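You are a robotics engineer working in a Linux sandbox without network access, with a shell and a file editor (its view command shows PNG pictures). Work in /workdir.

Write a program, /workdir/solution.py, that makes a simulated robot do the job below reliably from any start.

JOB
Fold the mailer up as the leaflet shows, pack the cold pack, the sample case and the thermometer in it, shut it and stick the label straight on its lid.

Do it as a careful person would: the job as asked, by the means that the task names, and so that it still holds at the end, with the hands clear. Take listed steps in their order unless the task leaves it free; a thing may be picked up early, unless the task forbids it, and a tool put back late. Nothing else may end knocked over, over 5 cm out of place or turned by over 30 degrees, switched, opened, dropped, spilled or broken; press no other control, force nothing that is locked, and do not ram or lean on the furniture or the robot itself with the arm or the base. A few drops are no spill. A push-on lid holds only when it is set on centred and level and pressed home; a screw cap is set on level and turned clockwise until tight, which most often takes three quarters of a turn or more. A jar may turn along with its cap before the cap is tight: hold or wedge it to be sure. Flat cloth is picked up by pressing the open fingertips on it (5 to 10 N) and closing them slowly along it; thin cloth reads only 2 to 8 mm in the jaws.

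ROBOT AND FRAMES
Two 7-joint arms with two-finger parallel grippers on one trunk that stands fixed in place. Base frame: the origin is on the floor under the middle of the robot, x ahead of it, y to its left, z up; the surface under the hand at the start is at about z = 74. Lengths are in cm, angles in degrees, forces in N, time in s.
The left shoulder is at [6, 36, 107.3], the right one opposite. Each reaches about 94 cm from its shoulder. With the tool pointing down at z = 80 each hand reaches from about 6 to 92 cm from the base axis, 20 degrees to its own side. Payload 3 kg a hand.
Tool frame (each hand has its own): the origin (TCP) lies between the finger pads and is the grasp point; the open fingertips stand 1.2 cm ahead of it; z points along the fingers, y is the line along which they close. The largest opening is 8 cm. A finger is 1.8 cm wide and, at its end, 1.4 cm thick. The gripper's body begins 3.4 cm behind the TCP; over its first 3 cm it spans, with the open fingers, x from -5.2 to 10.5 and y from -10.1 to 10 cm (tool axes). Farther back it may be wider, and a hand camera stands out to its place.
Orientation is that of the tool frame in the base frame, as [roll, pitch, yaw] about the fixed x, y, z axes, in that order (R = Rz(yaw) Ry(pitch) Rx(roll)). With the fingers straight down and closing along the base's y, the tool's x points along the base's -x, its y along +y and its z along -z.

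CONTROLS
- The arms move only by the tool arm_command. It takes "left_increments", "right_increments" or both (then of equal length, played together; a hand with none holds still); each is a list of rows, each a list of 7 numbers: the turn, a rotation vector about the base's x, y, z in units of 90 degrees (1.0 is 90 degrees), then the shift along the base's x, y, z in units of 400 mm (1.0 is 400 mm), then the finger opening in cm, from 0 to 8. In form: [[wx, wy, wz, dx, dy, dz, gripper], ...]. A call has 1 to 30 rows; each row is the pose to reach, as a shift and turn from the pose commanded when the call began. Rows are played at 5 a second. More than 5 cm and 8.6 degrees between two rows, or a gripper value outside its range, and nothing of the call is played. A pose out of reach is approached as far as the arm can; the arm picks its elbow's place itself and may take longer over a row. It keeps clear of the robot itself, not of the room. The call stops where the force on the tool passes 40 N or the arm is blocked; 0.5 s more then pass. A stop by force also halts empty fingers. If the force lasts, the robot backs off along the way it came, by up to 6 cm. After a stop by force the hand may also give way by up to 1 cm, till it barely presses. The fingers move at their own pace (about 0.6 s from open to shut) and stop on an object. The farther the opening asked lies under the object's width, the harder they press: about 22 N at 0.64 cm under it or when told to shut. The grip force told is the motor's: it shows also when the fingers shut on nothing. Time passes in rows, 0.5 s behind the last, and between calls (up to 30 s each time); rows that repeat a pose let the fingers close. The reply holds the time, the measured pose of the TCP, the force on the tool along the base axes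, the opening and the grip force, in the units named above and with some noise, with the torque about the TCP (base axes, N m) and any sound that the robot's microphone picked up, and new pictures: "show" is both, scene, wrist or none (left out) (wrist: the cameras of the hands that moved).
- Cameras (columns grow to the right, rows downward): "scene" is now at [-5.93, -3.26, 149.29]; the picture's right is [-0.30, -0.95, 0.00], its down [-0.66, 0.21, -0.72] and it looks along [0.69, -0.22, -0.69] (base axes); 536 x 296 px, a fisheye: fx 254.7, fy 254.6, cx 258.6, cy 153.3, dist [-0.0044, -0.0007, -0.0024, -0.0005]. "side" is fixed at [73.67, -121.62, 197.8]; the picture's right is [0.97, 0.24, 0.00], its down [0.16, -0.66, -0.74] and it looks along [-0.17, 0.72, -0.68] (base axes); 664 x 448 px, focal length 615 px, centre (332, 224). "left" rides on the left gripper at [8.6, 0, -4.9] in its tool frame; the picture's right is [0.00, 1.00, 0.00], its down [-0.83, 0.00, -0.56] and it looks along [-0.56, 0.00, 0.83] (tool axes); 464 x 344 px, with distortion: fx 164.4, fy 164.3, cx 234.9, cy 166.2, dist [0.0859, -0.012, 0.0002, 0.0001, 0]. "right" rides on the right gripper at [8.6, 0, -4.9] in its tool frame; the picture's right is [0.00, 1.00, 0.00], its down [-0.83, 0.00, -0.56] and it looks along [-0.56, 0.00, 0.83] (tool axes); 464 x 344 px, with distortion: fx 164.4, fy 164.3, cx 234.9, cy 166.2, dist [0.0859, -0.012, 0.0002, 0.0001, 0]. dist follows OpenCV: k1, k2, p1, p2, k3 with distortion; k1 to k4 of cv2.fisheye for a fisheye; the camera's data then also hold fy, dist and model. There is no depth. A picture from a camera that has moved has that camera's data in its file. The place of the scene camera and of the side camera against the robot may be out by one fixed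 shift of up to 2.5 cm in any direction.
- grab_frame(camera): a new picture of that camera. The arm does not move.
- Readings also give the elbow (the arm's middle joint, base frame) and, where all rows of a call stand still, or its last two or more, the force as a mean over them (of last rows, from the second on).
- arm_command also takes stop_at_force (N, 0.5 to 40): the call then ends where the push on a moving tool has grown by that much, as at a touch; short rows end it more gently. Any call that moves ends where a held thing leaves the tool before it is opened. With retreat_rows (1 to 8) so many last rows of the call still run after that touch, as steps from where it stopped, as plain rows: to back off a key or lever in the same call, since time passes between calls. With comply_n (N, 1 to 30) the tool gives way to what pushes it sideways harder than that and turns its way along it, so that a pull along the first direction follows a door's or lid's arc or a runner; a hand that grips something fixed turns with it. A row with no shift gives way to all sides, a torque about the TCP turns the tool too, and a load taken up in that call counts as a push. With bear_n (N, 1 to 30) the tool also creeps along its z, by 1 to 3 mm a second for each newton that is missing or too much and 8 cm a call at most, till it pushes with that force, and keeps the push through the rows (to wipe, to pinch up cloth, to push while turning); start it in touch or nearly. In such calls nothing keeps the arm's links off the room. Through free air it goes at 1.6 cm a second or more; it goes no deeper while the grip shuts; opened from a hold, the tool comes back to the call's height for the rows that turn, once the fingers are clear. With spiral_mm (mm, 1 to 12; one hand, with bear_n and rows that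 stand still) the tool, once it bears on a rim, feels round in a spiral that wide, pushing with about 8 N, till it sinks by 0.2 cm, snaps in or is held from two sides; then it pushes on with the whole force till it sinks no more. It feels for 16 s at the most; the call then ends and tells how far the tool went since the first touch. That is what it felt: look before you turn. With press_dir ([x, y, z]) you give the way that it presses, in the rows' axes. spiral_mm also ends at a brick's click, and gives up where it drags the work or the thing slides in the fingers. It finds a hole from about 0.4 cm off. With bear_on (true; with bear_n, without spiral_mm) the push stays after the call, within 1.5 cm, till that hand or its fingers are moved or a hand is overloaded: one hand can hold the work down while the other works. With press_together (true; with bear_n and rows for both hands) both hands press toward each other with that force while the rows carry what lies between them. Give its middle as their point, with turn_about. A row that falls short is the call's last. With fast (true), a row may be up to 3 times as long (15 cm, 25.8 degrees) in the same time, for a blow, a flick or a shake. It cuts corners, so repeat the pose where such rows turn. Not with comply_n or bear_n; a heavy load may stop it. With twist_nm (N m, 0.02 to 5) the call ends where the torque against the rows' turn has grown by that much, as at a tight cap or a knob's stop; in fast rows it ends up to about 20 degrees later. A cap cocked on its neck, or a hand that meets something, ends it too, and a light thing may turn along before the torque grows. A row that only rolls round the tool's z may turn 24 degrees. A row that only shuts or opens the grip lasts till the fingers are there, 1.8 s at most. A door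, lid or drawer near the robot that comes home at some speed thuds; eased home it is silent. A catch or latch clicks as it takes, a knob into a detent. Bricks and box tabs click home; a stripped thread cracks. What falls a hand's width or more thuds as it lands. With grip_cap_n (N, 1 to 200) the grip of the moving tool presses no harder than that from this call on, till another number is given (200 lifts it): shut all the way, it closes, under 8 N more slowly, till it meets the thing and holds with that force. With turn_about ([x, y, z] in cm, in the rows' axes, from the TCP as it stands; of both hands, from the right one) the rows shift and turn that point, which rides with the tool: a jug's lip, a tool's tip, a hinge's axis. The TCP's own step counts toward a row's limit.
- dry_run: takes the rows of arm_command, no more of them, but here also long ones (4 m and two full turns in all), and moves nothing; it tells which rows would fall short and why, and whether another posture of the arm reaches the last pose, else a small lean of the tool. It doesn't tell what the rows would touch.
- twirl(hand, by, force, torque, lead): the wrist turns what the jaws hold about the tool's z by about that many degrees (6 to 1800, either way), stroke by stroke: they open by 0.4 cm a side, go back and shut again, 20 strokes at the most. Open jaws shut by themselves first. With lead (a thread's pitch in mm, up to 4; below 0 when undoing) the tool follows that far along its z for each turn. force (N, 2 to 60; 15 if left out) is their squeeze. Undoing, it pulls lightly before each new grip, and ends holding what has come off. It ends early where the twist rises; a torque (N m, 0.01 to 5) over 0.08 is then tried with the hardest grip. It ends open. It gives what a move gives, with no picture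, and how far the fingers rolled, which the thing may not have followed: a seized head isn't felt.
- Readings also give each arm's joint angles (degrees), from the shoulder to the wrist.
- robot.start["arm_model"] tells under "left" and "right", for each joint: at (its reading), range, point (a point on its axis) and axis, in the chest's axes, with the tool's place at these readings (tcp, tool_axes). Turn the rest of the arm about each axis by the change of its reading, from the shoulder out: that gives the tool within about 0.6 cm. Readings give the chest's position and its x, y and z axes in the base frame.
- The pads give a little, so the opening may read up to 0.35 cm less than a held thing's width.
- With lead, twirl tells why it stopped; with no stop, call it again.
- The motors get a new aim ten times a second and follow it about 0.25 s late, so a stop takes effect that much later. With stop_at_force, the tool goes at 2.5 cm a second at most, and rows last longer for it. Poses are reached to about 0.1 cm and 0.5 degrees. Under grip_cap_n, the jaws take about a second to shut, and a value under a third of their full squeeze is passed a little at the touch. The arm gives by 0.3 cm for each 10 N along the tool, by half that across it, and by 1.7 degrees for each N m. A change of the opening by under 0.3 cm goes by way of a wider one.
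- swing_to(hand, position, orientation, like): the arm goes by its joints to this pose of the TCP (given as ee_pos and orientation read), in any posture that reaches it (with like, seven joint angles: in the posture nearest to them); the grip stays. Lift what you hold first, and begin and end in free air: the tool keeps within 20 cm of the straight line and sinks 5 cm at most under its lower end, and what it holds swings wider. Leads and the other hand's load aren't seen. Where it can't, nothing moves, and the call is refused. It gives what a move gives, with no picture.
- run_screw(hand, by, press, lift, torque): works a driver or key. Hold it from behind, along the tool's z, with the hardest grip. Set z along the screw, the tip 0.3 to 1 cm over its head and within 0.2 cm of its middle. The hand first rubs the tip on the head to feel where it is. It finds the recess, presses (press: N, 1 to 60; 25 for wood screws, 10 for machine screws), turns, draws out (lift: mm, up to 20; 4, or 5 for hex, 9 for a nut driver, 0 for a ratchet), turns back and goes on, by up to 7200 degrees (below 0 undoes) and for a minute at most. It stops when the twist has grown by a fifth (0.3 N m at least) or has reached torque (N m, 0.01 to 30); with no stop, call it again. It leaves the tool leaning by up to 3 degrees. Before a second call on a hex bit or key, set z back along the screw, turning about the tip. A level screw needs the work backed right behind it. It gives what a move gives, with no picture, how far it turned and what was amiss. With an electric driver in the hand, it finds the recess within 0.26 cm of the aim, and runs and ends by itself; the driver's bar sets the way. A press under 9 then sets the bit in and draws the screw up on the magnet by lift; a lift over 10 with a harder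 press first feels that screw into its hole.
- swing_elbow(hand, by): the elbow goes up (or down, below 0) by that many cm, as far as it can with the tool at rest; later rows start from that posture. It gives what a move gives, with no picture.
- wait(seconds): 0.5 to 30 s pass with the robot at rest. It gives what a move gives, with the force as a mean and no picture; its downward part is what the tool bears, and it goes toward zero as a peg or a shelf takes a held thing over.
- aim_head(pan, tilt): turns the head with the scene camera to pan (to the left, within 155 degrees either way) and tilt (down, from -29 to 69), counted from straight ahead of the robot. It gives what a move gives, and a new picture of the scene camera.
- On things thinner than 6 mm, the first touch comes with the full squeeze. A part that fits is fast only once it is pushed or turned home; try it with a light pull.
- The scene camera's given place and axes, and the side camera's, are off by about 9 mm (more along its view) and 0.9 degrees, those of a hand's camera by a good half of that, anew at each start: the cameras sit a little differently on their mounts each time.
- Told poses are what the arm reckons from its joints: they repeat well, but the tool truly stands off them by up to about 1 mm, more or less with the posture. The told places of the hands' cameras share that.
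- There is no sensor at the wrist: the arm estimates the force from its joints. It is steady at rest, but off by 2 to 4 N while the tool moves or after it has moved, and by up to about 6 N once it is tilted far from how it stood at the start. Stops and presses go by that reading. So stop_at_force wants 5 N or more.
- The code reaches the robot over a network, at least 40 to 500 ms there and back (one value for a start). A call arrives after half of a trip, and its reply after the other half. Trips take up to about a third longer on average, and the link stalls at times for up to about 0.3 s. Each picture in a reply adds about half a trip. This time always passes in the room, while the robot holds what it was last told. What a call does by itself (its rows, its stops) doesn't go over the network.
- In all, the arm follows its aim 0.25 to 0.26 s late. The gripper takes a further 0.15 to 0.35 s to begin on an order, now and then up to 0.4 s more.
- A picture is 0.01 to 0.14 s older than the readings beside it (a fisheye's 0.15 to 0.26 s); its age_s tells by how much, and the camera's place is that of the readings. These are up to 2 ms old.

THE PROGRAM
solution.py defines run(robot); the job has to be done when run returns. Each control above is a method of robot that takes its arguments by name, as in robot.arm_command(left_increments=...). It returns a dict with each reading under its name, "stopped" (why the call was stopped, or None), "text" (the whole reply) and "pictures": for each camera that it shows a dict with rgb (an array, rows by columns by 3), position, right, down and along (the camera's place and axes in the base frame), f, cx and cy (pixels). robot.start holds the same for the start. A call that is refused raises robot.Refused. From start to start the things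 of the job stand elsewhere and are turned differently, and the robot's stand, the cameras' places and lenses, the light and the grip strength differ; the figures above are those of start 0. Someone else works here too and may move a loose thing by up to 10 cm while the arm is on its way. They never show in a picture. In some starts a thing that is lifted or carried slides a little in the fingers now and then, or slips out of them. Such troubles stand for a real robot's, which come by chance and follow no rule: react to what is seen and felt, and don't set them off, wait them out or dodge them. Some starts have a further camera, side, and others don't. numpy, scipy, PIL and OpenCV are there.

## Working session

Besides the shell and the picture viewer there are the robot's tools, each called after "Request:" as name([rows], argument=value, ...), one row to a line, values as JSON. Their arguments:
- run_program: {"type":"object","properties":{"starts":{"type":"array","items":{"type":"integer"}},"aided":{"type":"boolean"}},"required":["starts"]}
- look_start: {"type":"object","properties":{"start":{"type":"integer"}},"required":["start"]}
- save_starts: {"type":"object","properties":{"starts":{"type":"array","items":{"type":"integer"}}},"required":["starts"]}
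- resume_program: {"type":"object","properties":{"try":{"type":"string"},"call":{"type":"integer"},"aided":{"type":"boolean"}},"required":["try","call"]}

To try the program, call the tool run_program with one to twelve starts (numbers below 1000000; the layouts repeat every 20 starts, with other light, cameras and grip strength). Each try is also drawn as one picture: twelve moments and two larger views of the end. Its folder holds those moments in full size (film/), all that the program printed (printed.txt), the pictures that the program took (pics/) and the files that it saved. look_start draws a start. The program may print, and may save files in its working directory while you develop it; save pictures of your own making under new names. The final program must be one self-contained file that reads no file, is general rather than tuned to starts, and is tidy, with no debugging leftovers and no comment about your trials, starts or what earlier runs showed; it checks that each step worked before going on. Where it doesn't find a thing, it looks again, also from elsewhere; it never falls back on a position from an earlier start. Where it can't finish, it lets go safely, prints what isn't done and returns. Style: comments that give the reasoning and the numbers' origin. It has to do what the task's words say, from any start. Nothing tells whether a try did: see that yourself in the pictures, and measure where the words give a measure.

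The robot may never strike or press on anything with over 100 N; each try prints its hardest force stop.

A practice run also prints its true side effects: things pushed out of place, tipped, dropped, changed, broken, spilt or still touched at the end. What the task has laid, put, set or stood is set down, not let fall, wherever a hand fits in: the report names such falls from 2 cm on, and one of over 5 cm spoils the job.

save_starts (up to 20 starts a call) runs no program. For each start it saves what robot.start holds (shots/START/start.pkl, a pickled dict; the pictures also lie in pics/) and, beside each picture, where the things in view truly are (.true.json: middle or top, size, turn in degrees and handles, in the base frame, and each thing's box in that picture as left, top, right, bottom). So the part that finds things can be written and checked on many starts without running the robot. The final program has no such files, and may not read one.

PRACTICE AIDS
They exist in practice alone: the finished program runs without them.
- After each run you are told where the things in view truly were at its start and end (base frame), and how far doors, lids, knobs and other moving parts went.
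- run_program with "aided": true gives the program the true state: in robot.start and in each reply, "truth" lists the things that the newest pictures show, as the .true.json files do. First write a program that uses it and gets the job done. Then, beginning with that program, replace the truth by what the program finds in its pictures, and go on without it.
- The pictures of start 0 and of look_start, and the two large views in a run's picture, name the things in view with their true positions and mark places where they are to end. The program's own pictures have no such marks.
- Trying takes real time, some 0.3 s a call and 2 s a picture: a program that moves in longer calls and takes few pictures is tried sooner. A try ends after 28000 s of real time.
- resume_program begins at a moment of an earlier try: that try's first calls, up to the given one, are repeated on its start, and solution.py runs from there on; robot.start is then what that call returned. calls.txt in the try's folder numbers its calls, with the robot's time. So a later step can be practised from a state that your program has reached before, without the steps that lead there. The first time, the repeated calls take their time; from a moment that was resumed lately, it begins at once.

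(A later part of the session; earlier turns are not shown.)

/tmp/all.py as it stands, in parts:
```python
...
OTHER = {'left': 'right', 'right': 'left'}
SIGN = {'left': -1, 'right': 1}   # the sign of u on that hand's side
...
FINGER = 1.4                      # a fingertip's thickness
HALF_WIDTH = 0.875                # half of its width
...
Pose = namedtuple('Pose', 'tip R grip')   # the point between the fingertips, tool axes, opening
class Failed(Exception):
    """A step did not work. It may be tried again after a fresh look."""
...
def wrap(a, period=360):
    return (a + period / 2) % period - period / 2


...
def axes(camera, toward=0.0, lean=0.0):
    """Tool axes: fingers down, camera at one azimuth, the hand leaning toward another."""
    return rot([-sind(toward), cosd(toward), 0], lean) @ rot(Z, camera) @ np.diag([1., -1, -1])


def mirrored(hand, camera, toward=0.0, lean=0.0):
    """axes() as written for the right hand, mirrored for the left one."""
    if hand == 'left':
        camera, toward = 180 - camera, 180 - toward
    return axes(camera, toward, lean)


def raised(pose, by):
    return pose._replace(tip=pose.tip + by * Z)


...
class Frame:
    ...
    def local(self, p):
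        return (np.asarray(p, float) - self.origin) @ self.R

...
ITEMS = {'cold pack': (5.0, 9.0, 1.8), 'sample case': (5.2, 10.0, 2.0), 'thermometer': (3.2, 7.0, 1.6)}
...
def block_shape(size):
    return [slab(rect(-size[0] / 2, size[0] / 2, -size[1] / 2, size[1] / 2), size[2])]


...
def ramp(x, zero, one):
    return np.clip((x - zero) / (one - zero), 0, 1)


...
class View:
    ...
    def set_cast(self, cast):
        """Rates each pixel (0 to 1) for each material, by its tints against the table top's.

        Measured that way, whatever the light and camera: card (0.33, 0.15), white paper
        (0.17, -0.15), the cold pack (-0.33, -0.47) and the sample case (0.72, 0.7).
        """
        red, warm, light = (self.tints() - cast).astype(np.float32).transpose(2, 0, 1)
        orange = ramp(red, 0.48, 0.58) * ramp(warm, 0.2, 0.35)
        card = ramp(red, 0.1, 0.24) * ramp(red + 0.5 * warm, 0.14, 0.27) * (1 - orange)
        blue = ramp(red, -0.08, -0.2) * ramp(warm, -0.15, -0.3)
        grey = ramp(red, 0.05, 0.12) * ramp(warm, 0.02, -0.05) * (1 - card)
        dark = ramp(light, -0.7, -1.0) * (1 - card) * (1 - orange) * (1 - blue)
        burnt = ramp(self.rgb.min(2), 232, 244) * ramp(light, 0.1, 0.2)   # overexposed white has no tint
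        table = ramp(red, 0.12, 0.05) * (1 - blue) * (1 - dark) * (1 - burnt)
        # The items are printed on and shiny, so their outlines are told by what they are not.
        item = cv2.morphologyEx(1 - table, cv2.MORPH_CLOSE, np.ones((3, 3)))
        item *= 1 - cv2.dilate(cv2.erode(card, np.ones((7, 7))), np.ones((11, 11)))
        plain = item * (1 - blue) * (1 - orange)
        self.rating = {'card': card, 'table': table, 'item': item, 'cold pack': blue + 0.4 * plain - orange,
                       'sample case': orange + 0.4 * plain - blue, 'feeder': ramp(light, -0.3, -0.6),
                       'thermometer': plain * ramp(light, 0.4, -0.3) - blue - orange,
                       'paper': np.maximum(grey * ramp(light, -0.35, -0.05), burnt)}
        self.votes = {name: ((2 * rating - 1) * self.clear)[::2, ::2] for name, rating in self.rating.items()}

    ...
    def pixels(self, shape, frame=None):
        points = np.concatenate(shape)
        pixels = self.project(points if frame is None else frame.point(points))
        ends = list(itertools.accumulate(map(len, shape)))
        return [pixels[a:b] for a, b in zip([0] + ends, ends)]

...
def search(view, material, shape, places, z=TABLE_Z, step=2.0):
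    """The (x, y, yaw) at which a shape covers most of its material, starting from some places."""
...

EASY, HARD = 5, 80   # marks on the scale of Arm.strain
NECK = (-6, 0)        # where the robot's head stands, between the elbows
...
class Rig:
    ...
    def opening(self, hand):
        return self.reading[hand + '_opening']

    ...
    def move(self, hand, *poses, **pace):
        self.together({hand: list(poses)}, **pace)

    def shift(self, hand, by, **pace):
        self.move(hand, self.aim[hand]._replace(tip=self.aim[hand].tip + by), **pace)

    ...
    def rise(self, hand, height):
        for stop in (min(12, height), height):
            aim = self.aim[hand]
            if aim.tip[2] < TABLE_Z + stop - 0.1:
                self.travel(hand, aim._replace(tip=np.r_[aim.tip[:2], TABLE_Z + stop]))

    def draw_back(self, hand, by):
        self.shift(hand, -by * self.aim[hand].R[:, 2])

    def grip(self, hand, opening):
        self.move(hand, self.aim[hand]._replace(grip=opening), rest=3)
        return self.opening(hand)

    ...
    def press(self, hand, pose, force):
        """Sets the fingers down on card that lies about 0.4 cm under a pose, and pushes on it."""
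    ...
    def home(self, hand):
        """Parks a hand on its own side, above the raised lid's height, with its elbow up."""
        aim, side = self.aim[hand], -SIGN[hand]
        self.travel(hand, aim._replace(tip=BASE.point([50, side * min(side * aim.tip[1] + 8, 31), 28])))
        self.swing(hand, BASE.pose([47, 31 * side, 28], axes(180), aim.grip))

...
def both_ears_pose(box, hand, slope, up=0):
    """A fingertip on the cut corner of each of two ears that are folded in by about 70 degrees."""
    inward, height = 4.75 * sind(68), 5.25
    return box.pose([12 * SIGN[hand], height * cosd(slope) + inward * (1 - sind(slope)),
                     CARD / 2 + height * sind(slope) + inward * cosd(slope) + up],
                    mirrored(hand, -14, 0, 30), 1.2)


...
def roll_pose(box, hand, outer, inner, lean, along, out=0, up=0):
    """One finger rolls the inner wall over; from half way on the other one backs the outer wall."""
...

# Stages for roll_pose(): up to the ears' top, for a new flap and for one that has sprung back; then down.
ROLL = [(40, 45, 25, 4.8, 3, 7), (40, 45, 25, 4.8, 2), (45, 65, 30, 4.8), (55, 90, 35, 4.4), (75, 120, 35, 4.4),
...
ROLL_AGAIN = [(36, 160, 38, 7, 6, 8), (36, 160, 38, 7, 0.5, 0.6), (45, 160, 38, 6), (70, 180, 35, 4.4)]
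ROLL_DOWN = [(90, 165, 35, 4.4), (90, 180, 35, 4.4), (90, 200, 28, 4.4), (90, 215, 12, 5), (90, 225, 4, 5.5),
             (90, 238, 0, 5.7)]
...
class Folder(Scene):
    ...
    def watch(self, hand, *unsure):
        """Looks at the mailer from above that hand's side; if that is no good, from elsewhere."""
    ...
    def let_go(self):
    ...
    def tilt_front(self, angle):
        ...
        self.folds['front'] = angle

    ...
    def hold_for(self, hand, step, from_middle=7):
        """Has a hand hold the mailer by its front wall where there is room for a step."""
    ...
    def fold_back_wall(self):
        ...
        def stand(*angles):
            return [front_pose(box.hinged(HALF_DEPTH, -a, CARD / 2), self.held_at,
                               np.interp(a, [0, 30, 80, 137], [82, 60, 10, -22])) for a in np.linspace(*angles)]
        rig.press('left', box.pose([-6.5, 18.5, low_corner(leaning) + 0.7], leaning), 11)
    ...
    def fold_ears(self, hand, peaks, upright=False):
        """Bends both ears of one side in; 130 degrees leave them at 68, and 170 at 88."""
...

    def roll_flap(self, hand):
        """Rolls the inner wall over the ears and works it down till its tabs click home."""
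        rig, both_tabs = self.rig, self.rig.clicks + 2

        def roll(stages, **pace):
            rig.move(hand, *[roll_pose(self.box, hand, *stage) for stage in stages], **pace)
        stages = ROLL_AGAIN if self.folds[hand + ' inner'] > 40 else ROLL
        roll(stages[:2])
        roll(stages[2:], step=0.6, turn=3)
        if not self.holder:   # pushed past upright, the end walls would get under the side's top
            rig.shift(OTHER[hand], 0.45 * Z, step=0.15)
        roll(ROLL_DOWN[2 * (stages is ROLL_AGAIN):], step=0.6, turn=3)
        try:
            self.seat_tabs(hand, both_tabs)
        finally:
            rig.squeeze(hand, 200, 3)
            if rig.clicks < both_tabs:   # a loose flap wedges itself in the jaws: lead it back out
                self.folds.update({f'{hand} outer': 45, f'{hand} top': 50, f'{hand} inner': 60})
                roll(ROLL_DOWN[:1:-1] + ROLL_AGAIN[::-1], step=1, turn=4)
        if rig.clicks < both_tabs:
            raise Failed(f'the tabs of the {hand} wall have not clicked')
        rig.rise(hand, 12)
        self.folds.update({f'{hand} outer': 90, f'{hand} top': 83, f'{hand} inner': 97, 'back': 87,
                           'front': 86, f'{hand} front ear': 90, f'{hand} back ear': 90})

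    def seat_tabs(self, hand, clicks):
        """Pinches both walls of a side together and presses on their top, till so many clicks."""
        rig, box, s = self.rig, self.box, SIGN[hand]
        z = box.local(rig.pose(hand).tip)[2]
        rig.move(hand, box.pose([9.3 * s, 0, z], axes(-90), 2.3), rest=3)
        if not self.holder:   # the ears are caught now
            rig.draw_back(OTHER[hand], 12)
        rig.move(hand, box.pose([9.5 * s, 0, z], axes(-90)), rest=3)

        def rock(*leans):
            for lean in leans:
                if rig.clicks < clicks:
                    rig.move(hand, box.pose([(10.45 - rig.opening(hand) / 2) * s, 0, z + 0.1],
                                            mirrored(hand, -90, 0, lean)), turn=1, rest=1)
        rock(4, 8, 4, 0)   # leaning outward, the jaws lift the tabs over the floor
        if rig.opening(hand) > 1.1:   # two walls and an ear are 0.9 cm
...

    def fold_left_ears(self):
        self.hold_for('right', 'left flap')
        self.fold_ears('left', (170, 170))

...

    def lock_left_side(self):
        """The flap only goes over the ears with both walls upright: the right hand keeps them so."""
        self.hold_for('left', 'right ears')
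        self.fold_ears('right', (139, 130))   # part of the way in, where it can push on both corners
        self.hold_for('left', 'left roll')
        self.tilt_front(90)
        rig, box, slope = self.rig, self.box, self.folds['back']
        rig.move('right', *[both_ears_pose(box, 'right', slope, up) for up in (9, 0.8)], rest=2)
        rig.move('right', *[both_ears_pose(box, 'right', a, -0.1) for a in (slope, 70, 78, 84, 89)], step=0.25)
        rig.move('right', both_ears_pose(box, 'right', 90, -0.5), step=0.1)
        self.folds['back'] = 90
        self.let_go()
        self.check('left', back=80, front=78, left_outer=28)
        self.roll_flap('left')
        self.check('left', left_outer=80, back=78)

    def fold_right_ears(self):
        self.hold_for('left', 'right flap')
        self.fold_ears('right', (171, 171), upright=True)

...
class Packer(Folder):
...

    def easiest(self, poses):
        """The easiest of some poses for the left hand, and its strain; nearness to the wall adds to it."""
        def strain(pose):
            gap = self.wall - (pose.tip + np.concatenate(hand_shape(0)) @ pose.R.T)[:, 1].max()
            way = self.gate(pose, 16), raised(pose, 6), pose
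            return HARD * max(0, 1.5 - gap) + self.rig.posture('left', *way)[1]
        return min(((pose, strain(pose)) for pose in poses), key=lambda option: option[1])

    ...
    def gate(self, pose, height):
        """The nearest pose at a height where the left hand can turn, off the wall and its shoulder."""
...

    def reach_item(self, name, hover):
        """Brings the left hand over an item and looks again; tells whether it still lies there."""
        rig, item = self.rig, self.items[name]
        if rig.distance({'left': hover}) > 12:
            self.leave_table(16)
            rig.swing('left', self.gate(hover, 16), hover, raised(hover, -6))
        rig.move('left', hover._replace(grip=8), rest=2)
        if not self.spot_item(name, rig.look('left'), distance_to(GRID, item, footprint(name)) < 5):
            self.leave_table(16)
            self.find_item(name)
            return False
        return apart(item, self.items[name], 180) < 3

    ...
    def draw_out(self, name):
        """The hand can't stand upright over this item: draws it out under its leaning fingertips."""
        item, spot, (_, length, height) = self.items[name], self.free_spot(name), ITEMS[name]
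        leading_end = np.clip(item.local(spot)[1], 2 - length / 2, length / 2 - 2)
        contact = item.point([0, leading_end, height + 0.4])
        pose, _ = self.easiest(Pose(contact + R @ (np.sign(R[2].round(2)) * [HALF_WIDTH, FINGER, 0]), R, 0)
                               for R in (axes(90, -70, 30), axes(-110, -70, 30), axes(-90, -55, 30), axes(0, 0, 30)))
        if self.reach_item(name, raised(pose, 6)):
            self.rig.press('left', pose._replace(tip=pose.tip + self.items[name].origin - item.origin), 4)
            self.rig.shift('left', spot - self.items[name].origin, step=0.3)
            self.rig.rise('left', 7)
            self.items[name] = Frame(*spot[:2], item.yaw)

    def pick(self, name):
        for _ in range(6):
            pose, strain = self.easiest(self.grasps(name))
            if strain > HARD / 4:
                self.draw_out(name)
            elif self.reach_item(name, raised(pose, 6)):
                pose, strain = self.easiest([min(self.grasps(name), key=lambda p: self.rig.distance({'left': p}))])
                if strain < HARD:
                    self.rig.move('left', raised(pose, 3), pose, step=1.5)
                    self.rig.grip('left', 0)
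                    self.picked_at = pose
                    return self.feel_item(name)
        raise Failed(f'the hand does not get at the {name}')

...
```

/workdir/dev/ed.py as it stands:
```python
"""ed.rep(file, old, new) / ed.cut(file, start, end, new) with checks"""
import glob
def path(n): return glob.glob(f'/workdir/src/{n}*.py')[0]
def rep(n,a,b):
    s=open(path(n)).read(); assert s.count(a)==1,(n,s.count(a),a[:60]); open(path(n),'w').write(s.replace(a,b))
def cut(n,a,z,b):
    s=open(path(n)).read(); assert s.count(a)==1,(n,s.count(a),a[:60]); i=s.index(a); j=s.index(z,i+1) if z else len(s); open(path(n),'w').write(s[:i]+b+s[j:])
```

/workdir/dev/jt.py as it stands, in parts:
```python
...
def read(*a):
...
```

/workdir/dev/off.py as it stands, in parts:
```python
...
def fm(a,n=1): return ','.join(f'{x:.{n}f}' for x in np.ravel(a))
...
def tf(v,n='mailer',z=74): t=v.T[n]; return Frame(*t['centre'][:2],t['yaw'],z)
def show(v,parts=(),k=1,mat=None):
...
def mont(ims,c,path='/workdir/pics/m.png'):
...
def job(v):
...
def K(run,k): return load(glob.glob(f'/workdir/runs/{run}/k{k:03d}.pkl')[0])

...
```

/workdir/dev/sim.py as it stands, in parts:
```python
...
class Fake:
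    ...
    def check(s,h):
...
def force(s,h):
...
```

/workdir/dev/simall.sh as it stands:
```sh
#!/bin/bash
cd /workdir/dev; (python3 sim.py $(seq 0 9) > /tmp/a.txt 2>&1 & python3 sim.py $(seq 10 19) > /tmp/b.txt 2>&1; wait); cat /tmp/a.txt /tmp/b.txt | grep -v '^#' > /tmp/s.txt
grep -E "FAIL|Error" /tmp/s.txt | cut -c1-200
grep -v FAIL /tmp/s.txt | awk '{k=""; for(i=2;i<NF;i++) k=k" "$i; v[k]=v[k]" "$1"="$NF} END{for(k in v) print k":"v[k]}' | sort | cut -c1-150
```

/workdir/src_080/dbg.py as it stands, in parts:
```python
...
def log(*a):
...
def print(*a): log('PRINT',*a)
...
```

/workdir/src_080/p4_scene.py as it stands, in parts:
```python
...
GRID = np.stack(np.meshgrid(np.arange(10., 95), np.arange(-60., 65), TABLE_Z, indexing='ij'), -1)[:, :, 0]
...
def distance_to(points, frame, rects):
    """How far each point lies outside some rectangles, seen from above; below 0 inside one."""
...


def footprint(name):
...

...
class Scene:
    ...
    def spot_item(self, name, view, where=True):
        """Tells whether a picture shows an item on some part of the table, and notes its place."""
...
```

```bash
cd /workdir; cat > dev/e.py <<'E'
from ed import *
cut('p6',"    def roll_flap(self, hand):","    def fold_left_ears",'''    def roll_flap(self, hand):
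        """Rolls the inner wall over the ears and works it down till its tabs click home."""
        rig, both_tabs = self.rig, self.rig.clicks + 2

        def roll(stages, **pace):
            rig.move(hand, *[roll_pose(self.box, hand, *stage) for stage in stages], **pace)
        stages = ROLL[self.flap_state(hand)]
        roll(stages[:2])
        roll(stages[2:], step=0.6, turn=3)
        if not self.holder:   # pushed past upright, the end walls would get under the side's top
            rig.shift(OTHER[hand], 0.45 * Z, step=0.15)
        try:
            roll([stage for stage in ROLL_DOWN if stage[1] > stages[-1][1]], step=0.6, turn=3)
            self.seat_tabs(hand, both_tabs)
        finally:
            rig.squeeze(hand, FULL_GRIP, 3)
            if rig.clicks < both_tabs:   # a loose flap wedges itself in the jaws: lead it back out
                self.folds.update({f'{hand} outer': 70, f'{hand} top': 55, f'{hand} inner': 85})
                roll(ROLL_DOWN[:1:-1] + ROLL['sprung'][::-1], step=1, turn=4)
                self.watch(hand, f'{hand} outer', f'{hand} inner', 'back')
        if rig.clicks < both_tabs:
            raise Failed(f'the tabs of the {hand} wall have not clicked')
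        rig.rise(hand, 12)
        self.folds.update({f'{hand} outer': 90, f'{hand} top': 81, f'{hand} inner': 99, 'back': 85,
                           'front': 85, f'{hand} front ear': 90, f'{hand} back ear': 90})

    def flap_state(self, hand):
        if self.folds[hand + ' inner'] < 40:
            return 'raised'
        return 'sprung' if self.folds[hand + ' outer'] < 72 else 'stuck'

    def seat_tabs(self, hand, clicks):
        """Pinches both walls of a side together and presses on their top, till so many clicks."""
        rig, box, s = self.rig, self.box, SIGN[hand]

        def rock(most, z):   # leaning outward, the jaws lift the tabs over the floor
            for lean in (most / 2, most, most / 2, 0):
                if rig.clicks < clicks:
                    rig.move(hand, box.pose([(10.45 - rig.opening(hand) / 2) * s, 0, z + 0.1],
                                            mirrored(hand, -90, 0, lean)), turn=1, rest=1)

        def lower(height, grip=0, step=0.1):
            if rig.clicks < clicks:
                with suppress(Failed):   # a knock is no reason to let the wall spring open
                    rig.move(hand, box.pose([9.97 * s, 0, height], axes(-90), grip), step=step)
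        z = box.local(rig.pose(hand).tip)[2]
        rig.move(hand, box.pose([9.3 * s, 0, z], axes(-90), 2.3), rest=3)
        if not self.holder:   # the ears are caught now
            rig.draw_back(OTHER[hand], 12)
        rig.move(hand, box.pose([9.5 * s, 0, z], axes(-90)), rest=3)
        rock(8, z)
        for lean, squeeze in ((8, 6), (12, 4), (12, 9), (15, 6), (15, 4)):
            if rig.clicks >= clicks:
                return
            rig.squeeze(hand, FULL_GRIP, 1.3)
            lower(2.35, 1.3, 0.2)   # the hand's body meets the wall's top at 2.2
            for _ in range(2):
                if rig.grip(hand, 0) > 0.935:   # with the tabs over their slots, it reads 0.9
                    rock(lean, 2.35)
            lower(1.9)
            rig.squeeze(hand, squeeze)   # squeezed much harder, the inner wall can't slide down the ears
            for height in (1.6, 1.35, 1.1, 0.85):
                if rig.force(hand)[2] < 27:
                    lower(height)
            lower(2.35, 0, 0.3)

''')
cut('p5',"# Stages for roll_pose()","ROLL_DOWN =",'''# Stages for roll_pose(): two to get to a flap in each state, and some to get it over the ears; then down.
ROLL = {'raised': [(40, 45, 25, 4.8, 3, 7), (40, 45, 25, 4.8, 2), (45, 65, 30, 4.8), (55, 90, 35, 4.4),
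                   (75, 120, 35, 4.4), (88, 145, 35, 4.4)],
        'sprung': [(36, 160, 38, 7, 6, 8), (36, 160, 38, 7, 0.5, 0.6), (45, 160, 38, 6), (70, 180, 35, 4.4)],
        'stuck': [(80, 190, 20, 6, 3, 9), (80, 190, 20, 6, 0.5, 1.5), (85, 200, 20, 5.5)]}
''')
rep('p3',"EASY, HARD = 5, 80 ","FULL_GRIP = 200      # this cap on the grip's force lifts it\nEASY, HARD = 5, 80 ")
cut('p6',"    def lock_left_side(self):","    def fold_right_ears",'''    def stand_walls_up(self):
        """The left flap only goes over the ears with both walls upright: the right hand keeps them so."""
        self.hold_for('left', 'right ears')
        self.fold_ears('right', (139, 130))   # part of the way in, where it can push on both corners
        self.hold_for('left', 'left roll')
        self.tilt_front(90)
        rig, box, slope = self.rig, self.box, self.folds['back']
        rig.move('right', *[both_ears_pose(box, 'right', slope, up) for up in (9, 0.8)], rest=2)
        rig.move('right', *[both_ears_pose(box, 'right', a, -0.1) for a in (slope, 70, 78, 84, 89)], step=0.25)
        rig.move('right', both_ears_pose(box, 'right', 90, -0.5), step=0.1)
        self.folds['back'] = 90
        self.let_go()
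        self.check('left', back=80, front=78, left_outer=28)

    def lock_left_side(self):
        if self.flap_state('left') != 'raised':
            self.watch('left', 'left outer', 'left inner', 'back', 'front')
        if self.flap_state('left') != 'stuck':
            self.stand_walls_up()
        self.roll_flap('left')
        self.check('left', left_outer=80, back=78)

''')
rep('p6',"np.interp(a, [0, 30, 80, 137], [82, 60, 10, -22])","np.interp(a, [0, 30, 100, 137], [82, 60, -18, -22])")
rep('p2',"ramp(warm, 0.02, -0.05)","ramp(warm, 0.12, 0.05)")
rep('p2',"(0.17, -0.15), the cold","(0.17, -0.15 to 0), the cold")
# drags: the posture has to suit the whole stroke
rep('p7',"def easiest(self, poses):","def easiest(self, poses, stroke=0):")
rep('p7',"way = self.gate(pose, 16), raised(pose, 6), pose","way = self.gate(pose, 16), raised(pose, 6), pose, pose._replace(tip=pose.tip + stroke)")
rep('p7',"def reach_item(self, name, hover):","def reach_item(self, name, pose, stroke=0):")
rep('p7',"""        rig, item = self.rig, self.items[name]
        if rig.distance""","""        rig, item, hover = self.rig, self.items[name], raised(pose, 6)
        if rig.distance""")
rep('p7',"hover, raised(hover, -6))","hover, pose, pose._replace(tip=pose.tip + stroke))")
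cut('p7',"        pose, _ = self.easiest(Pose(contact","            self.rig.press('left', pose._replace",'''        leans = axes(90, -70, 30), axes(-110, -70, 30), axes(-90, -55, 30), axes(0, 0, 30)
        poses = [Pose(contact + R @ (np.sign(R[2].round(2)) * [HALF_WIDTH, FINGER, 0]), R, 0) for R in leans]
        pose, _ = self.easiest(poses, spot - item.origin)
        if self.reach_item(name, pose, spot - item.origin):
''')
rep('p7',"elif self.reach_item(name, raised(pose, 6)):","elif self.reach_item(name, pose):")
E
cd dev; python3 e.py; cat sim.py; cat sa.sh; grep -B12 -A22 'FAIL OutOf' ../runs/080_start45/log.txt | cut -c1-120
```

```text
"""sim.py layouts...: whole job on a kinematic stand-in, reports elbow / limit / arm-arm trouble"""
from off import *
from lay import truth
import traceback
EDGE=[29,22,36,21,22,22,37,22,22,34,24,22,21,29,32,28,21,32,24,33]
def segd(a,b):
    A=np.concatenate([np.linspace(p,q,8) for p,q in zip(a,a[1:])]); B=np.concatenate([np.linspace(p,q,8) for p,q in zip(b,b[1:])])
    return np.linalg.norm(A[:,None]-B,axis=-1).min()
class Fake:
    class Refused(Exception): pass
    def __init__(s):
        s.q={h:np.array(AM[h]['at'],float) for h in HANDS}; s.g={h:8 for h in HANDS}; s.notes={}; s.n=0; s.shifts={}
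        s.A={h:Arm(h,{'arm_model':AM,'chest position':[0,0,107.3]}) for h in HANDS}; s.k=Dummy(); s.k.forward=lambda h,q:s.A[h].forward(q)
        s.start={**s.read(),'arm_model':AM}
    def read(s,text=''):
        r={'chest position':[0,0,107.3],'text':text,'stopped':None}; s.n+=1
        for h in HANDS:
            t,R,P,_=s.k.forward(h,s.q[h]); r.update({h+'_ee_pos':t-TIP*R[:,2],h+'_orientation':Rotation.from_matrix(R).as_euler('xyz',degrees=True),h+'_opening':max(s.g[h],.3),h+'_joint angles':s.q[h].copy(),h+'_contact_force':[0,0,0],h+'_elbow':P[3]})
        return r
    def where(s):
        fr=[f for f in traceback.extract_stack() if f.filename=='/tmp/all.py' and any(f.name in vars(c) for c in(Scene,Folder,Packer,Labeller))]
        return ' '.join(f'{f.name}:{f.lineno}' for f in ([fr[0],fr[-1]] if len(fr)>1 else fr))
    def note(s,kind,val):
        k=(s.where(),kind); s.notes[k]=max(s.notes.get(k,-99),val)
    def check(s,h):
        q=s.q[h]; L={g:s.k.forward(g,s.q[g]) for g in HANDS}; P=L[h][2]; lo,hi=np.transpose(AM[h]['range']); m=np.minimum(q-lo,hi-q)
        if abs(P[3,1])>(41 if h=='left' else 43): s.note(h[0]+' ELBOW',abs(P[3,1]))
        if h=='left' and s.A[h].line(q)[3:,1].max()>46: s.note('wrist',s.A[h].line(q)[3:,1].max())
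        if np.hypot(P[3,0]+6,P[3,1])<18: s.note(h[0]+' neck',-np.hypot(P[3,0]+6,P[3,1]))
        if m.min()<4: s.note(f'{h[0]} q{m.argmin()+1}',-m.min())
        l=s.A[h].line(q); d=cdist(l,s.A[OTHER[h]].line(s.q[OTHER[h]])).min()
        if d<NEAR: s.note('near',-d)
        d=cdist(l[:2],l[4:]).min()
        if d<14.5: s.note(h[0]+' own',-d)
        if abs(q[2])>90 and os.environ.get("TW"): s.note(h[0]+' twist',abs(q[2]))
    def arm_command(s,**k):
        hs=[h for h in HANDS if h+'_increments' in k]; st={h:s.k.forward(h,s.q[h]) for h in hs}
        for i in range(len(k[hs[0]+'_increments'])):
            for h in hs:
                row=np.array(k[h+'_increments'][i]); t0,R0=st[h][:2]; R=Rotation.from_rotvec(row[:3]*90,degrees=True).as_matrix()@R0; t=t0-TIP*R0[:,2]+40*row[3:6]+TIP*R[:,2]; s.g[h]=row[6]
                lo,hi=np.transpose(AM[h]['range']); q=q0=s.q[h]
                for it in range(40):
                    a,b,P,A=s.k.forward(h,q); e=np.r_[t-a,turn_between(b,R)]
                    if abs(e).max()<.02: break
                    d=np.linalg.pinv(A)@e; q=np.clip(q+d/max(1,abs(d).max()/10),lo,hi)
                s.q[h]=q
                if abs(q-q0).max()>.5: s.check(h)
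                if abs(q-q0).max()>45: s.note(h[0]+' jump',abs(q-q0).max())
                if abs(e).max()>.5: s.note(h[0]+' REACH',abs(e).max()); return s.read(h+' hand out of reach')
        return s.read()
    def swing_to(s,hand,position,orientation,like):
        R=Rotation.from_euler('xyz',orientation,degrees=True).as_matrix(); p=Pose(position+TIP*R[:,2],R,0)
        q=s.A[hand].solve(np.array(like),p)
        if q is None or (q<s.A[hand].low).any() or (q>s.A[hand].high).any(): s.note('REFUSED',1); raise s.Refused('no way')
        q0=s.q[hand]; t0=s.k.forward(hand,q0)[0]
        if np.linalg.norm(t0-p.tip)<.1: s.shifts[s.where()]=s.shifts.get(s.where(),0)+np.linalg.norm(q-q0)
        for f in np.linspace(.1,1,10): s.q[hand]=q0+f*(q-q0); s.check(hand)
        return s.read()
NEAR=float(os.environ.get('NEAR',13))
Rig.look=lambda s,h:None
def touch(s,h,d,f=5): s.shift(h,-Z*d/3); return s.aim[h].tip[2]-74
Rig.touch=touch
def force(s,h):
    f=sys._getframe(1)
    if f.f_code.co_name=='stroke' and f.f_locals.get('v',-99)>-12.3: return -10*f.f_locals['box'].R[:,1]
    if f.f_code.co_name=='press' and 'share' in f.f_locals: return f.f_locals['force']*f.f_locals['share']*Z
    return np.zeros(3)
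Rig.force=force
def getc(s):
    if sys._getframe(1).f_code.co_name!='play': s._c+=.3
    return s._c
Rig.clicks=property(getc,lambda s,v:setattr(s,'_c',v))
Scene.see_box=lambda *a:True
Scene.spot_item=Packer.feel_item=lambda *a:True
Scene.find_item=lambda s,n:s.rig.look_at('left',BASE.point([46,30,0]),180,30,38)
_p=Folder.pinch; Folder.pinch=lambda s,h,p,t:_p(s,h,p,.3)
import off; off.fit_block=lambda v,m,size,frame,reach:(frame,1)
def li(s): s.rig.look_at('left',s.box.point([0,0,2]),s.box.yaw-90,22,34); return 1
Packer.look_inside=li; Packer.in_box=lambda s,n:li(s)
def ins(s,hover): s.rig.look_at('left',hover.point(-3*Z),15,0,36); return 0,0,0
Labeller.inspect=ins
def survey(s):
    rig=s.rig
    for h in HANDS: rig.home(h)
    for h in HANDS[::-1]:
        k=SIGN[h]; rig.look_at(h,BASE.point([48,-10*k,0]),180,30,48)
        for t,p in ((-40,10),(90,15),(160,5)): rig.look_at(h,s.box.point(6*Y),180+k*t,p,35)
        rig.home(h)
    rig.look_at('left',BASE.point([46,30,0]),180,30,42); s.see_label()
    for h in HANDS: rig.home(h)
Scene.survey=survey
def make(s):
    T=truth(s); r=Fake(); j=Labeller(Rig(r)); fr=lambda n,z=74:Frame(*T[n]['centre'][:2],T[n]['yaw'],z)
    j.edge=EDGE[s]; j.leaflet=j.edge+float(os.environ.get('LF',48)); j.wall=53.5; j.leaflet_end=24; j.box=fr('mailer'); j.label=fr('label',81.5); j.items={n:fr(n) for n in ITEMS}
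    return r,j
if __name__=='__main__':
  for s in map(int,sys.argv[1:]):
    r,j=make(s); t=time.time()
    for name,step,*a in steps(j):
        try: step(*a)
        except (Failed,r.Refused) as e: print(s,'FAIL',name,e,*[f'{f.name}:{f.lineno}' for f in traceback.extract_tb(e.__traceback__)[1:]]); break
    print(f'# {s} calls {r.n} {time.time()-t:.0f}s')
    for (w,k),v in r.notes.items(): print(s,w,k,f'{abs(v):.1f}')
    for w,v in r.shifts.items():
        if os.environ.get('SH'): print(s,w,'shift',f'{v:.0f}')
#!/bin/bash
cd /workdir/dev; SH=1 ./simall.sh > /tmp/o.txt; grep -v shift: /tmp/o.txt; grep ' shift ' /tmp/s.txt | awk '{t[$1]+=$NF; u[$2]+=$NF/20} END{for(k in t) printf "%s=%d ",k,t[k]; print ""; for(k in u) if(u[k]>15) printf "%s=%d ",k,u[k]}'; date +%T
== 0 find the things call 0 t=0
  k9 item 1.00 48,36,37 err -0.1,0.0,1.5
  k9 item 0.71 34,32,-98 err -0.1,0.0,3.3
  k9 item 0.83 57,29,10 err -0.3,0.5,-9.3
  k10 paper 0.96 61,-25,-81 err -0.2,0.0,0.4
  table 25.5 74.5 53.5 22.0 label 60.6,-24.7,-80.6 mount 0.0,0.4,-0.2,-0.2,-0.6,0.0 0.5,0.3,-0.3,0.3,0.2,-0.6
== 1 make room for the blank call 32 t=52
  k11 item 0.91 48,36,36 err -0.2,0.2,0.4
  k12 item 0.82 35,32,80 err 0.3,0.1,1.4
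FAIL OutOfReach('a pose is out of reach') make_way:1613 pick:1567 draw_out:1559 shift:655 move:652 together:625 easy_row
  truth [37.0, -1.4, 74.1] -85.0
PRINT Could not make room for the blank: a pose is out of reach.
== 1 make room for the blank call 63 t=126
  k13 item 0.53 23,36,0 err -47.4,4.2,-78.5
  k14 item 0.98 70,32,79 err -0.0,0.1,0.4
  k15 item 1.00 71,32,80 err 0.0,-0.1,0.7
  k16 item 0.34 65,23,29 err -0.5,-2.6,88.5
  k17 item 0.79 65,26,-72 err -0.1,0.2,-11.9
  k18 item 0.96 66,26,-62 err 0.2,0.1,-1.7
== 2 fold the front wall call 104 t=216
  k19l 0.98 37,-2,275 err -0.1,-0.2,-0.2
  k20l 0.98 37,-2,275 err -0.0,-0.2,-0.2
  k21l 0.99 37,-2,276 err -0.1,-0.2,0.4 F=32/33
== 3 fold the back wall call 150 t=297
  k22l 0.99 37,-2,276 err -0.0,-0.2,0.4
  k23l 0.98 37,-2,276 err -0.1,-0.2,0.4
  k24l 1.00 41,-0,-90 err -0.1,-0.2,0.2 F=82/82
  k25l 0.96 41,-0,-90 err 0.0,-0.1,0.2 B=55/55
== 4 fold the left ears call 208 t=399
  k26l 0.96 48,0,-90 err -0.1,-0.1,0.3 F=60/59
  k27l 0.96 48,0,-90 err -0.0,-0.1,0.3
  k28l 0.95 48,0,-89 err -0.0,-0.1,0.6 F=68/68
```

```bash
cd /workdir; for s in 41 48 51; do echo "# $s"; sed -n '/^== 1 make/,/^== 2 /p;/^== 10 pack/,/^== 13 /p' runs/080_start$s/log.txt | grep -E 'item|^==' | sed -E 's/ call [0-9]+//; s/^  k//; s/item //' | tr '\n' ';' | cut -c1-1300; echo; done; for s in 40 41 42 43 45 48; do grep -oE '^== [0-9]+ .* t=[0-9]+' runs/080_start$s/log.txt | awk '{sub("t=","",$NF); if(NR>1) printf "%d ",$NF-p; p=$NF} END{print ""}'; done
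```

```text
# 41
== 1 make room for the blank t=50;13 1.00 40,28,-10 err -0.1,0.0,-0.2;== 2 fold the front wall t=77;== 10 pack the cold pack t=578;42 1.00 60,34,31 err -0.2,-0.0,-2.1;43 0.91 60,34,33 err -0.2,0.0,0.5;== 11 pack the sample case t=616;50 1.00 48,36,-10 err -0.2,-0.1,0.0;51 1.00 48,36,-10 err -0.2,-0.3,-0.1;== 12 pack the thermometer t=653;58 1.00 44,44,-85 err -0.3,-0.1,-0.3;59 0.86 44,44,-85 err -0.2,-0.1,-0.0;60 0.85 43,40,-84 err 0.1,0.0,1.8;== 13 fold the right wing t=716;

# 48
== 1 make room for the blank t=48;11 0.93 51,37,-68 err -0.1,-0.0,-0.8;12 0.46 38,30,-52 err -0.6,-0.4,-0.8;13 0.63 38,30,-55 err -0.3,-0.0,-4.4;14 0.81 38,31,-53 err 0.1,0.2,-1.6;== 2 fold the front wall t=118;== 10 pack the cold pack t=720;43 1.00 68,32,-54 err 0.1,-0.1,-1.6;44 0.90 68,32,-52 err 0.2,0.2,-0.1;== 11 pack the sample case t=764;51 1.00 58,39,-68 err 0.1,0.1,-0.2;52 1.00 58,39,-68 err -0.0,0.0,0.1;== 12 pack the thermometer t=801;59 0.69 44,47,-27 err 0.0,0.1,-0.6;60 0.71 44,47,-27 err 0.1,0.0,-0.7;61 0.95 44,40,-26 err -0.0,0.1,-0.4;== 13 fold the right wing t=852;

# 51
== 1 make room for the blank t=54;11 0.59 44,33,-14 err -0.0,-0.2,-0.2;== 2 fold the front wall t=86;== 10 pack the cold pack t=1064;52 0.95 46,37,-15 err -0.0,-0.0,-0.5;53 0.65 46,37,-13 err 0.1,0.2,0.8;== 11 pack the sample case t=1110;60 1.00 35,39,13 err 0.0,0.0,-0.3;61 0.36 35,39,-8 err 0.7,0.5,-21.0;62 1.00 35,39,13 err -0.0,0.0,-0.1;63 0.45 37,39,13 err 2.7,0.7,0.3;64 1.00 35,39,13 err 0.0,0.0,-0.3;65 0.77 35,39,13 err -0.2,-0.0,-0.1;66 1.00 41,39,13 err 0.1,0.1,0.2;== 12 pack the thermometer t=1215;73 1.00 26,40,-47 err 0.2,-0.0,-2.9;74 0.89 26,40,-47 err 0.2,0.1,-3.0;75 0.51 29,40,-81 err 0.4,-0.0,-35.6;76 0.97 29,40,-47 err 0.2,0.0,-2.4;77 0.89 29,40,-48 err 0.2,0.1,-3.4;78 0.61 41,40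,-45 err 0.1,0.2,1.2;== 13 fold the right wing t=1332;

48 28 80 157 56 23 134 81 20 60 42 61 37 32 19 38 55 60 57 
50 27 73 95 52 22 127 57 19 56 38 37 63 32 18 38 54 56 52 
60 65 100 108 61 26 170 72 23 65 56 43 47 42 22 47 67 65 67 
60 28 178 173 58 24 174 68 22 117 81 46 42 40 40 21 44 60 62 59 
52 74 90 81 102 59 24 159 69 22 65 46 37 42 39 20 42 58 53 33 38 57 
48 70 137 100 53 22 143 64 20 63 44 37 51 30 18 35 53 60 53 
```

View /workdir/runs/080_start51/film.png

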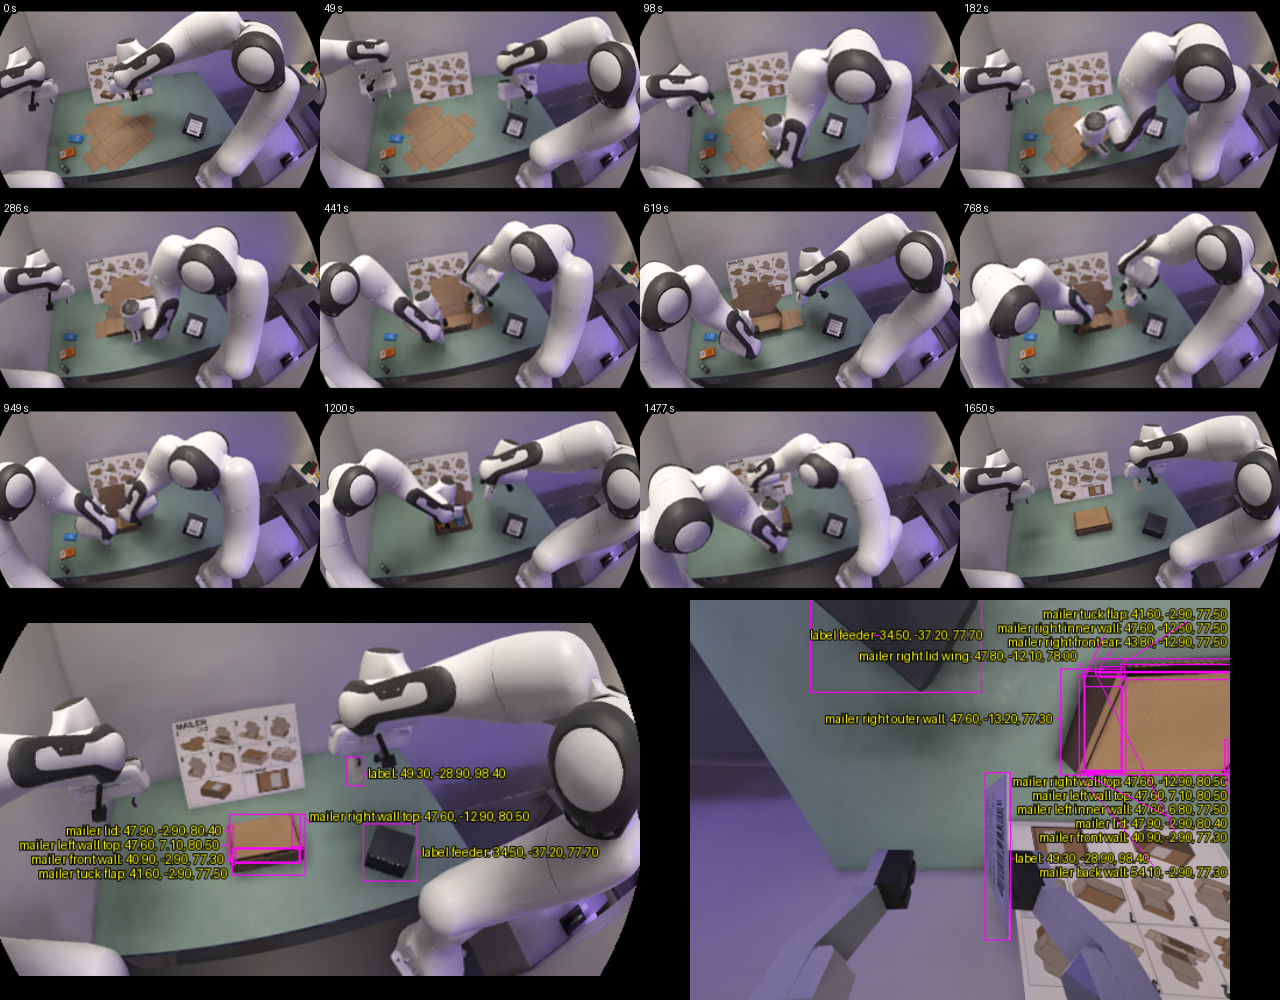

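```bash
cd /workdir; tail -5 runs/080_start51/log.txt | cut -c1-150; tail -16 runs/080_start51/trace.txt | awk '{print $1,$2,$(NF-3),$(NF-1),$NF}'; cd dev; cat > v.py <<'E'
from off import *
ims=[]
for r,k,n in (('080_start51',61,'sample case'),('080_start51',75,'thermometer'),('080_start48',12,'cold pack'),('080_start51',11,'cold pack'),('080_start45',16,'thermometer'),('080_start48',59,'thermometer')):
    v=K(r,k); p=v.pixels(block_shape(ITEMS[n]),tf(v,n)); c=(p[0].mean(0)*3).astype(int); c=np.clip(c,[170,170],[1200,850]); sl=np.s_[c[1]-170:c[1]+170,c[0]-170:c[0]+170]
    ims+=[show(v,p,k=3)[sl],show(v,p,k=3,mat=('item','table',n))[sl]]
mont(ims,4)
E
python3 v.py
```

```text
  k111l 0.98 48,-3,-90 err 0.5,0.2,0.4
FAIL Failed('the label is not in sight in the fingers') lay_label:1820 ins:1990 inspect:1798
  truth BW=88 FW=84 LBE=90 LFE=90 LIW=99 LLW=89 LOW=90 LWT=81 L=92 RBE=90 RFE=90 RIW=99 RLW=89 ROW=90 RWT=80 TF=87 [47.6, -2.9, 74.1] -90.0
PRINT Could not lay the label on: the label is not in sight in the fingers.
PRINT Not done: lay the label on, press the label on, take the hands away.
849 back_off:1871 r:46.37,-3.39,91.06 o0.03 q-5,120,-57,77,22
850 back_off:1869 r:42.76,1.51,94.32 o0.03 q-2,115,-52,85,20
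851 back_off:1870 r:42.72,1.53,96.57 o0.03 q-1,115,-52,86,18
852 back_off:1871 r:49.35,-6.44,102.55 o0.03 q-6,122,-58,82,11
853 back_off:1871 r:47.02,-31.09,103.22 o0.03 q2,147,1,54,6
854 roll_label_on:1802 r:31.10,-33.35,91.09 o0.03 q30,162,-42,76,36
855 roll_label_on:1803 r:29.37,-31.83,83.96 o0.03 q30,159,-48,74,51
856 leave_label:1807 r:29.62,-32.10,84.32 o1.25 q30,159,-48,74,50
857 leave_label:1808 r:25.59,-28.86,84.32 o1.25 q35,160,-40,75,53
858 back_off:1871 r:25.56,-28.86,84.32 o1.25 q35,160,-40,75,53
859 back_off:1871 r:25.56,-28.85,84.32 o1.25 q35,160,-40,75,53
860 back_off:1868 r:25.56,-28.85,84.32 o4.22 q35,160,-40,75,53
861 back_off:1869 r:25.80,-22.68,87.64 o4.22 q39,152,-32,82,50
862 back_off:1870 r:25.78,-22.70,96.58 o4.22 q40,153,-22,91,34
863 back_off:1871 r:49.97,-29.88,102.64 o4.22 q26,128,-50,92,19
864 back_off:1871 r:47.00,-30.95,103.22 o4.22 q3,146,1,54,6
```

View /workdir/pics/m.png

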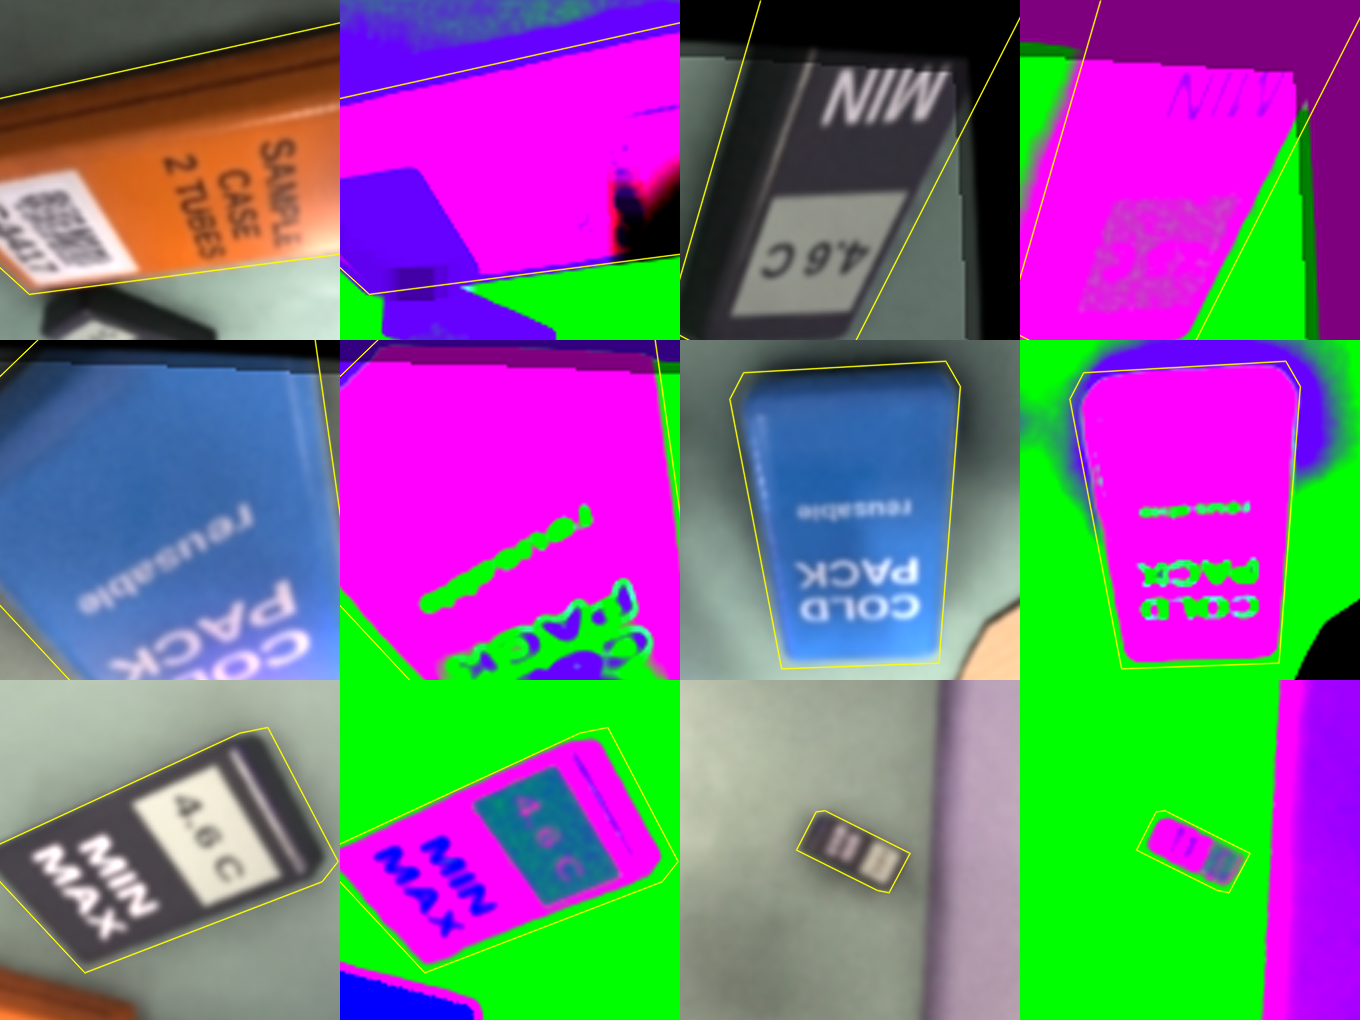

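```bash
cd /workdir; sed -n '/def spot_item/,/def find_item/p' src/p4_scene.py; cd dev; cat > items.py <<'E'
from off import *
import re
N=bad=miss=0
for f in sorted(glob.glob('/workdir/runs/%s/log.txt'%sys.argv[1])):
    r=f.split('/')[-2]; L=open(f).read(); seen=set()
    for m in re.finditer(r'  k(\d+) item \S+ (\S+?),(\S+?),\S+ err (\S+?),(\S+?),',L):
        k=int(m[1]); v=K(r,k); j=job(v); p=np.array([float(m[2])-float(m[4]),float(m[3])-float(m[5])])
        n=min((n for n in ITEMS if n in v.T),key=lambda n:np.linalg.norm(v.T[n]['centre'][:2]-p))
        if j.edge is None:
            j.edge,j.leaflet,j.wall,j.leaflet_end=map(float,re.search(r'table (\S+) (\S+) (\S+) (\S+)',L).groups()); j.items={o:tf(v,o) for o in list(ITEMS)[:list(ITEMS).index(n)] if o in v.T}
        near=v.position[2]<100
        ok=j.spot_item(n,v,distance_to(GRID,j.items[n],footprint(n))<5) if near else j.spot_item(n,v); N+=1
        if not ok: miss+=1; print(r,k,n,'near'*int(near),'miss'); continue
        t=tf(v,n); e=[*t.local(j.items[n].origin)[:2],wrap(j.items[n].yaw-t.yaw,180)]
        if max(abs(np.array(e))/[.6,.7,7])>1: bad+=1; print(r,k,n,'near'*int(near),fm(e))
print(N,'miss',miss,'bad',bad)
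E
python3 items.py '0[78][05]*'
```

```text
    def spot_item(self, name, view, where=True):
        """Tells whether a picture shows an item on some part of the table, and notes its place."""
        where &= self.table_top(0.5) & (GRID_Y > self.box.origin[1] - 14)
        where &= distance_to(GRID, self.box, [FLOOR]) > 0
        own, any_item = (from_above([view], kind, ITEMS[name][2] - 0.5) * where for kind in (name, 'item'))
        frame, score = best_match(own * (self.room_for(name) > 0), any_item, footprint(name))
        frame, share = fit_block(view, 'item', ITEMS[name], frame)
        found = score > 0.33 and share > 0.55
        if found:
            self.items[name] = frame
        return found

    def room_for(self, name):
        """How far each point of the grid is from the other items."""
        return np.min([distance_to(GRID, frame, footprint(other))
                       for other, frame in self.items.items() if other != name] or [99], 0)

    def find_item(self, name):
075_start41 9 sample case  miss
075_start41 10 sample case  miss
075_start45 9 thermometer  0.1,-0.6,-9.9
080_start40 9 thermometer  -0.1,-0.1,7.0
080_start41 9 sample case  miss
080_start41 10 sample case  miss
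080_start43 9 thermometer  miss
080_start43 10 thermometer  miss
080_start45 9 thermometer  0.1,-0.6,-9.3
080_start45 13 sample case near miss
080_start45 16 thermometer near miss
080_start45 17 thermometer  0.2,-0.0,-11.9
080_start48 12 cold pack near miss
080_start51 61 sample case near miss
080_start51 63 sample case near miss
080_start51 75 thermometer near miss
131 miss 12 bad 4
```

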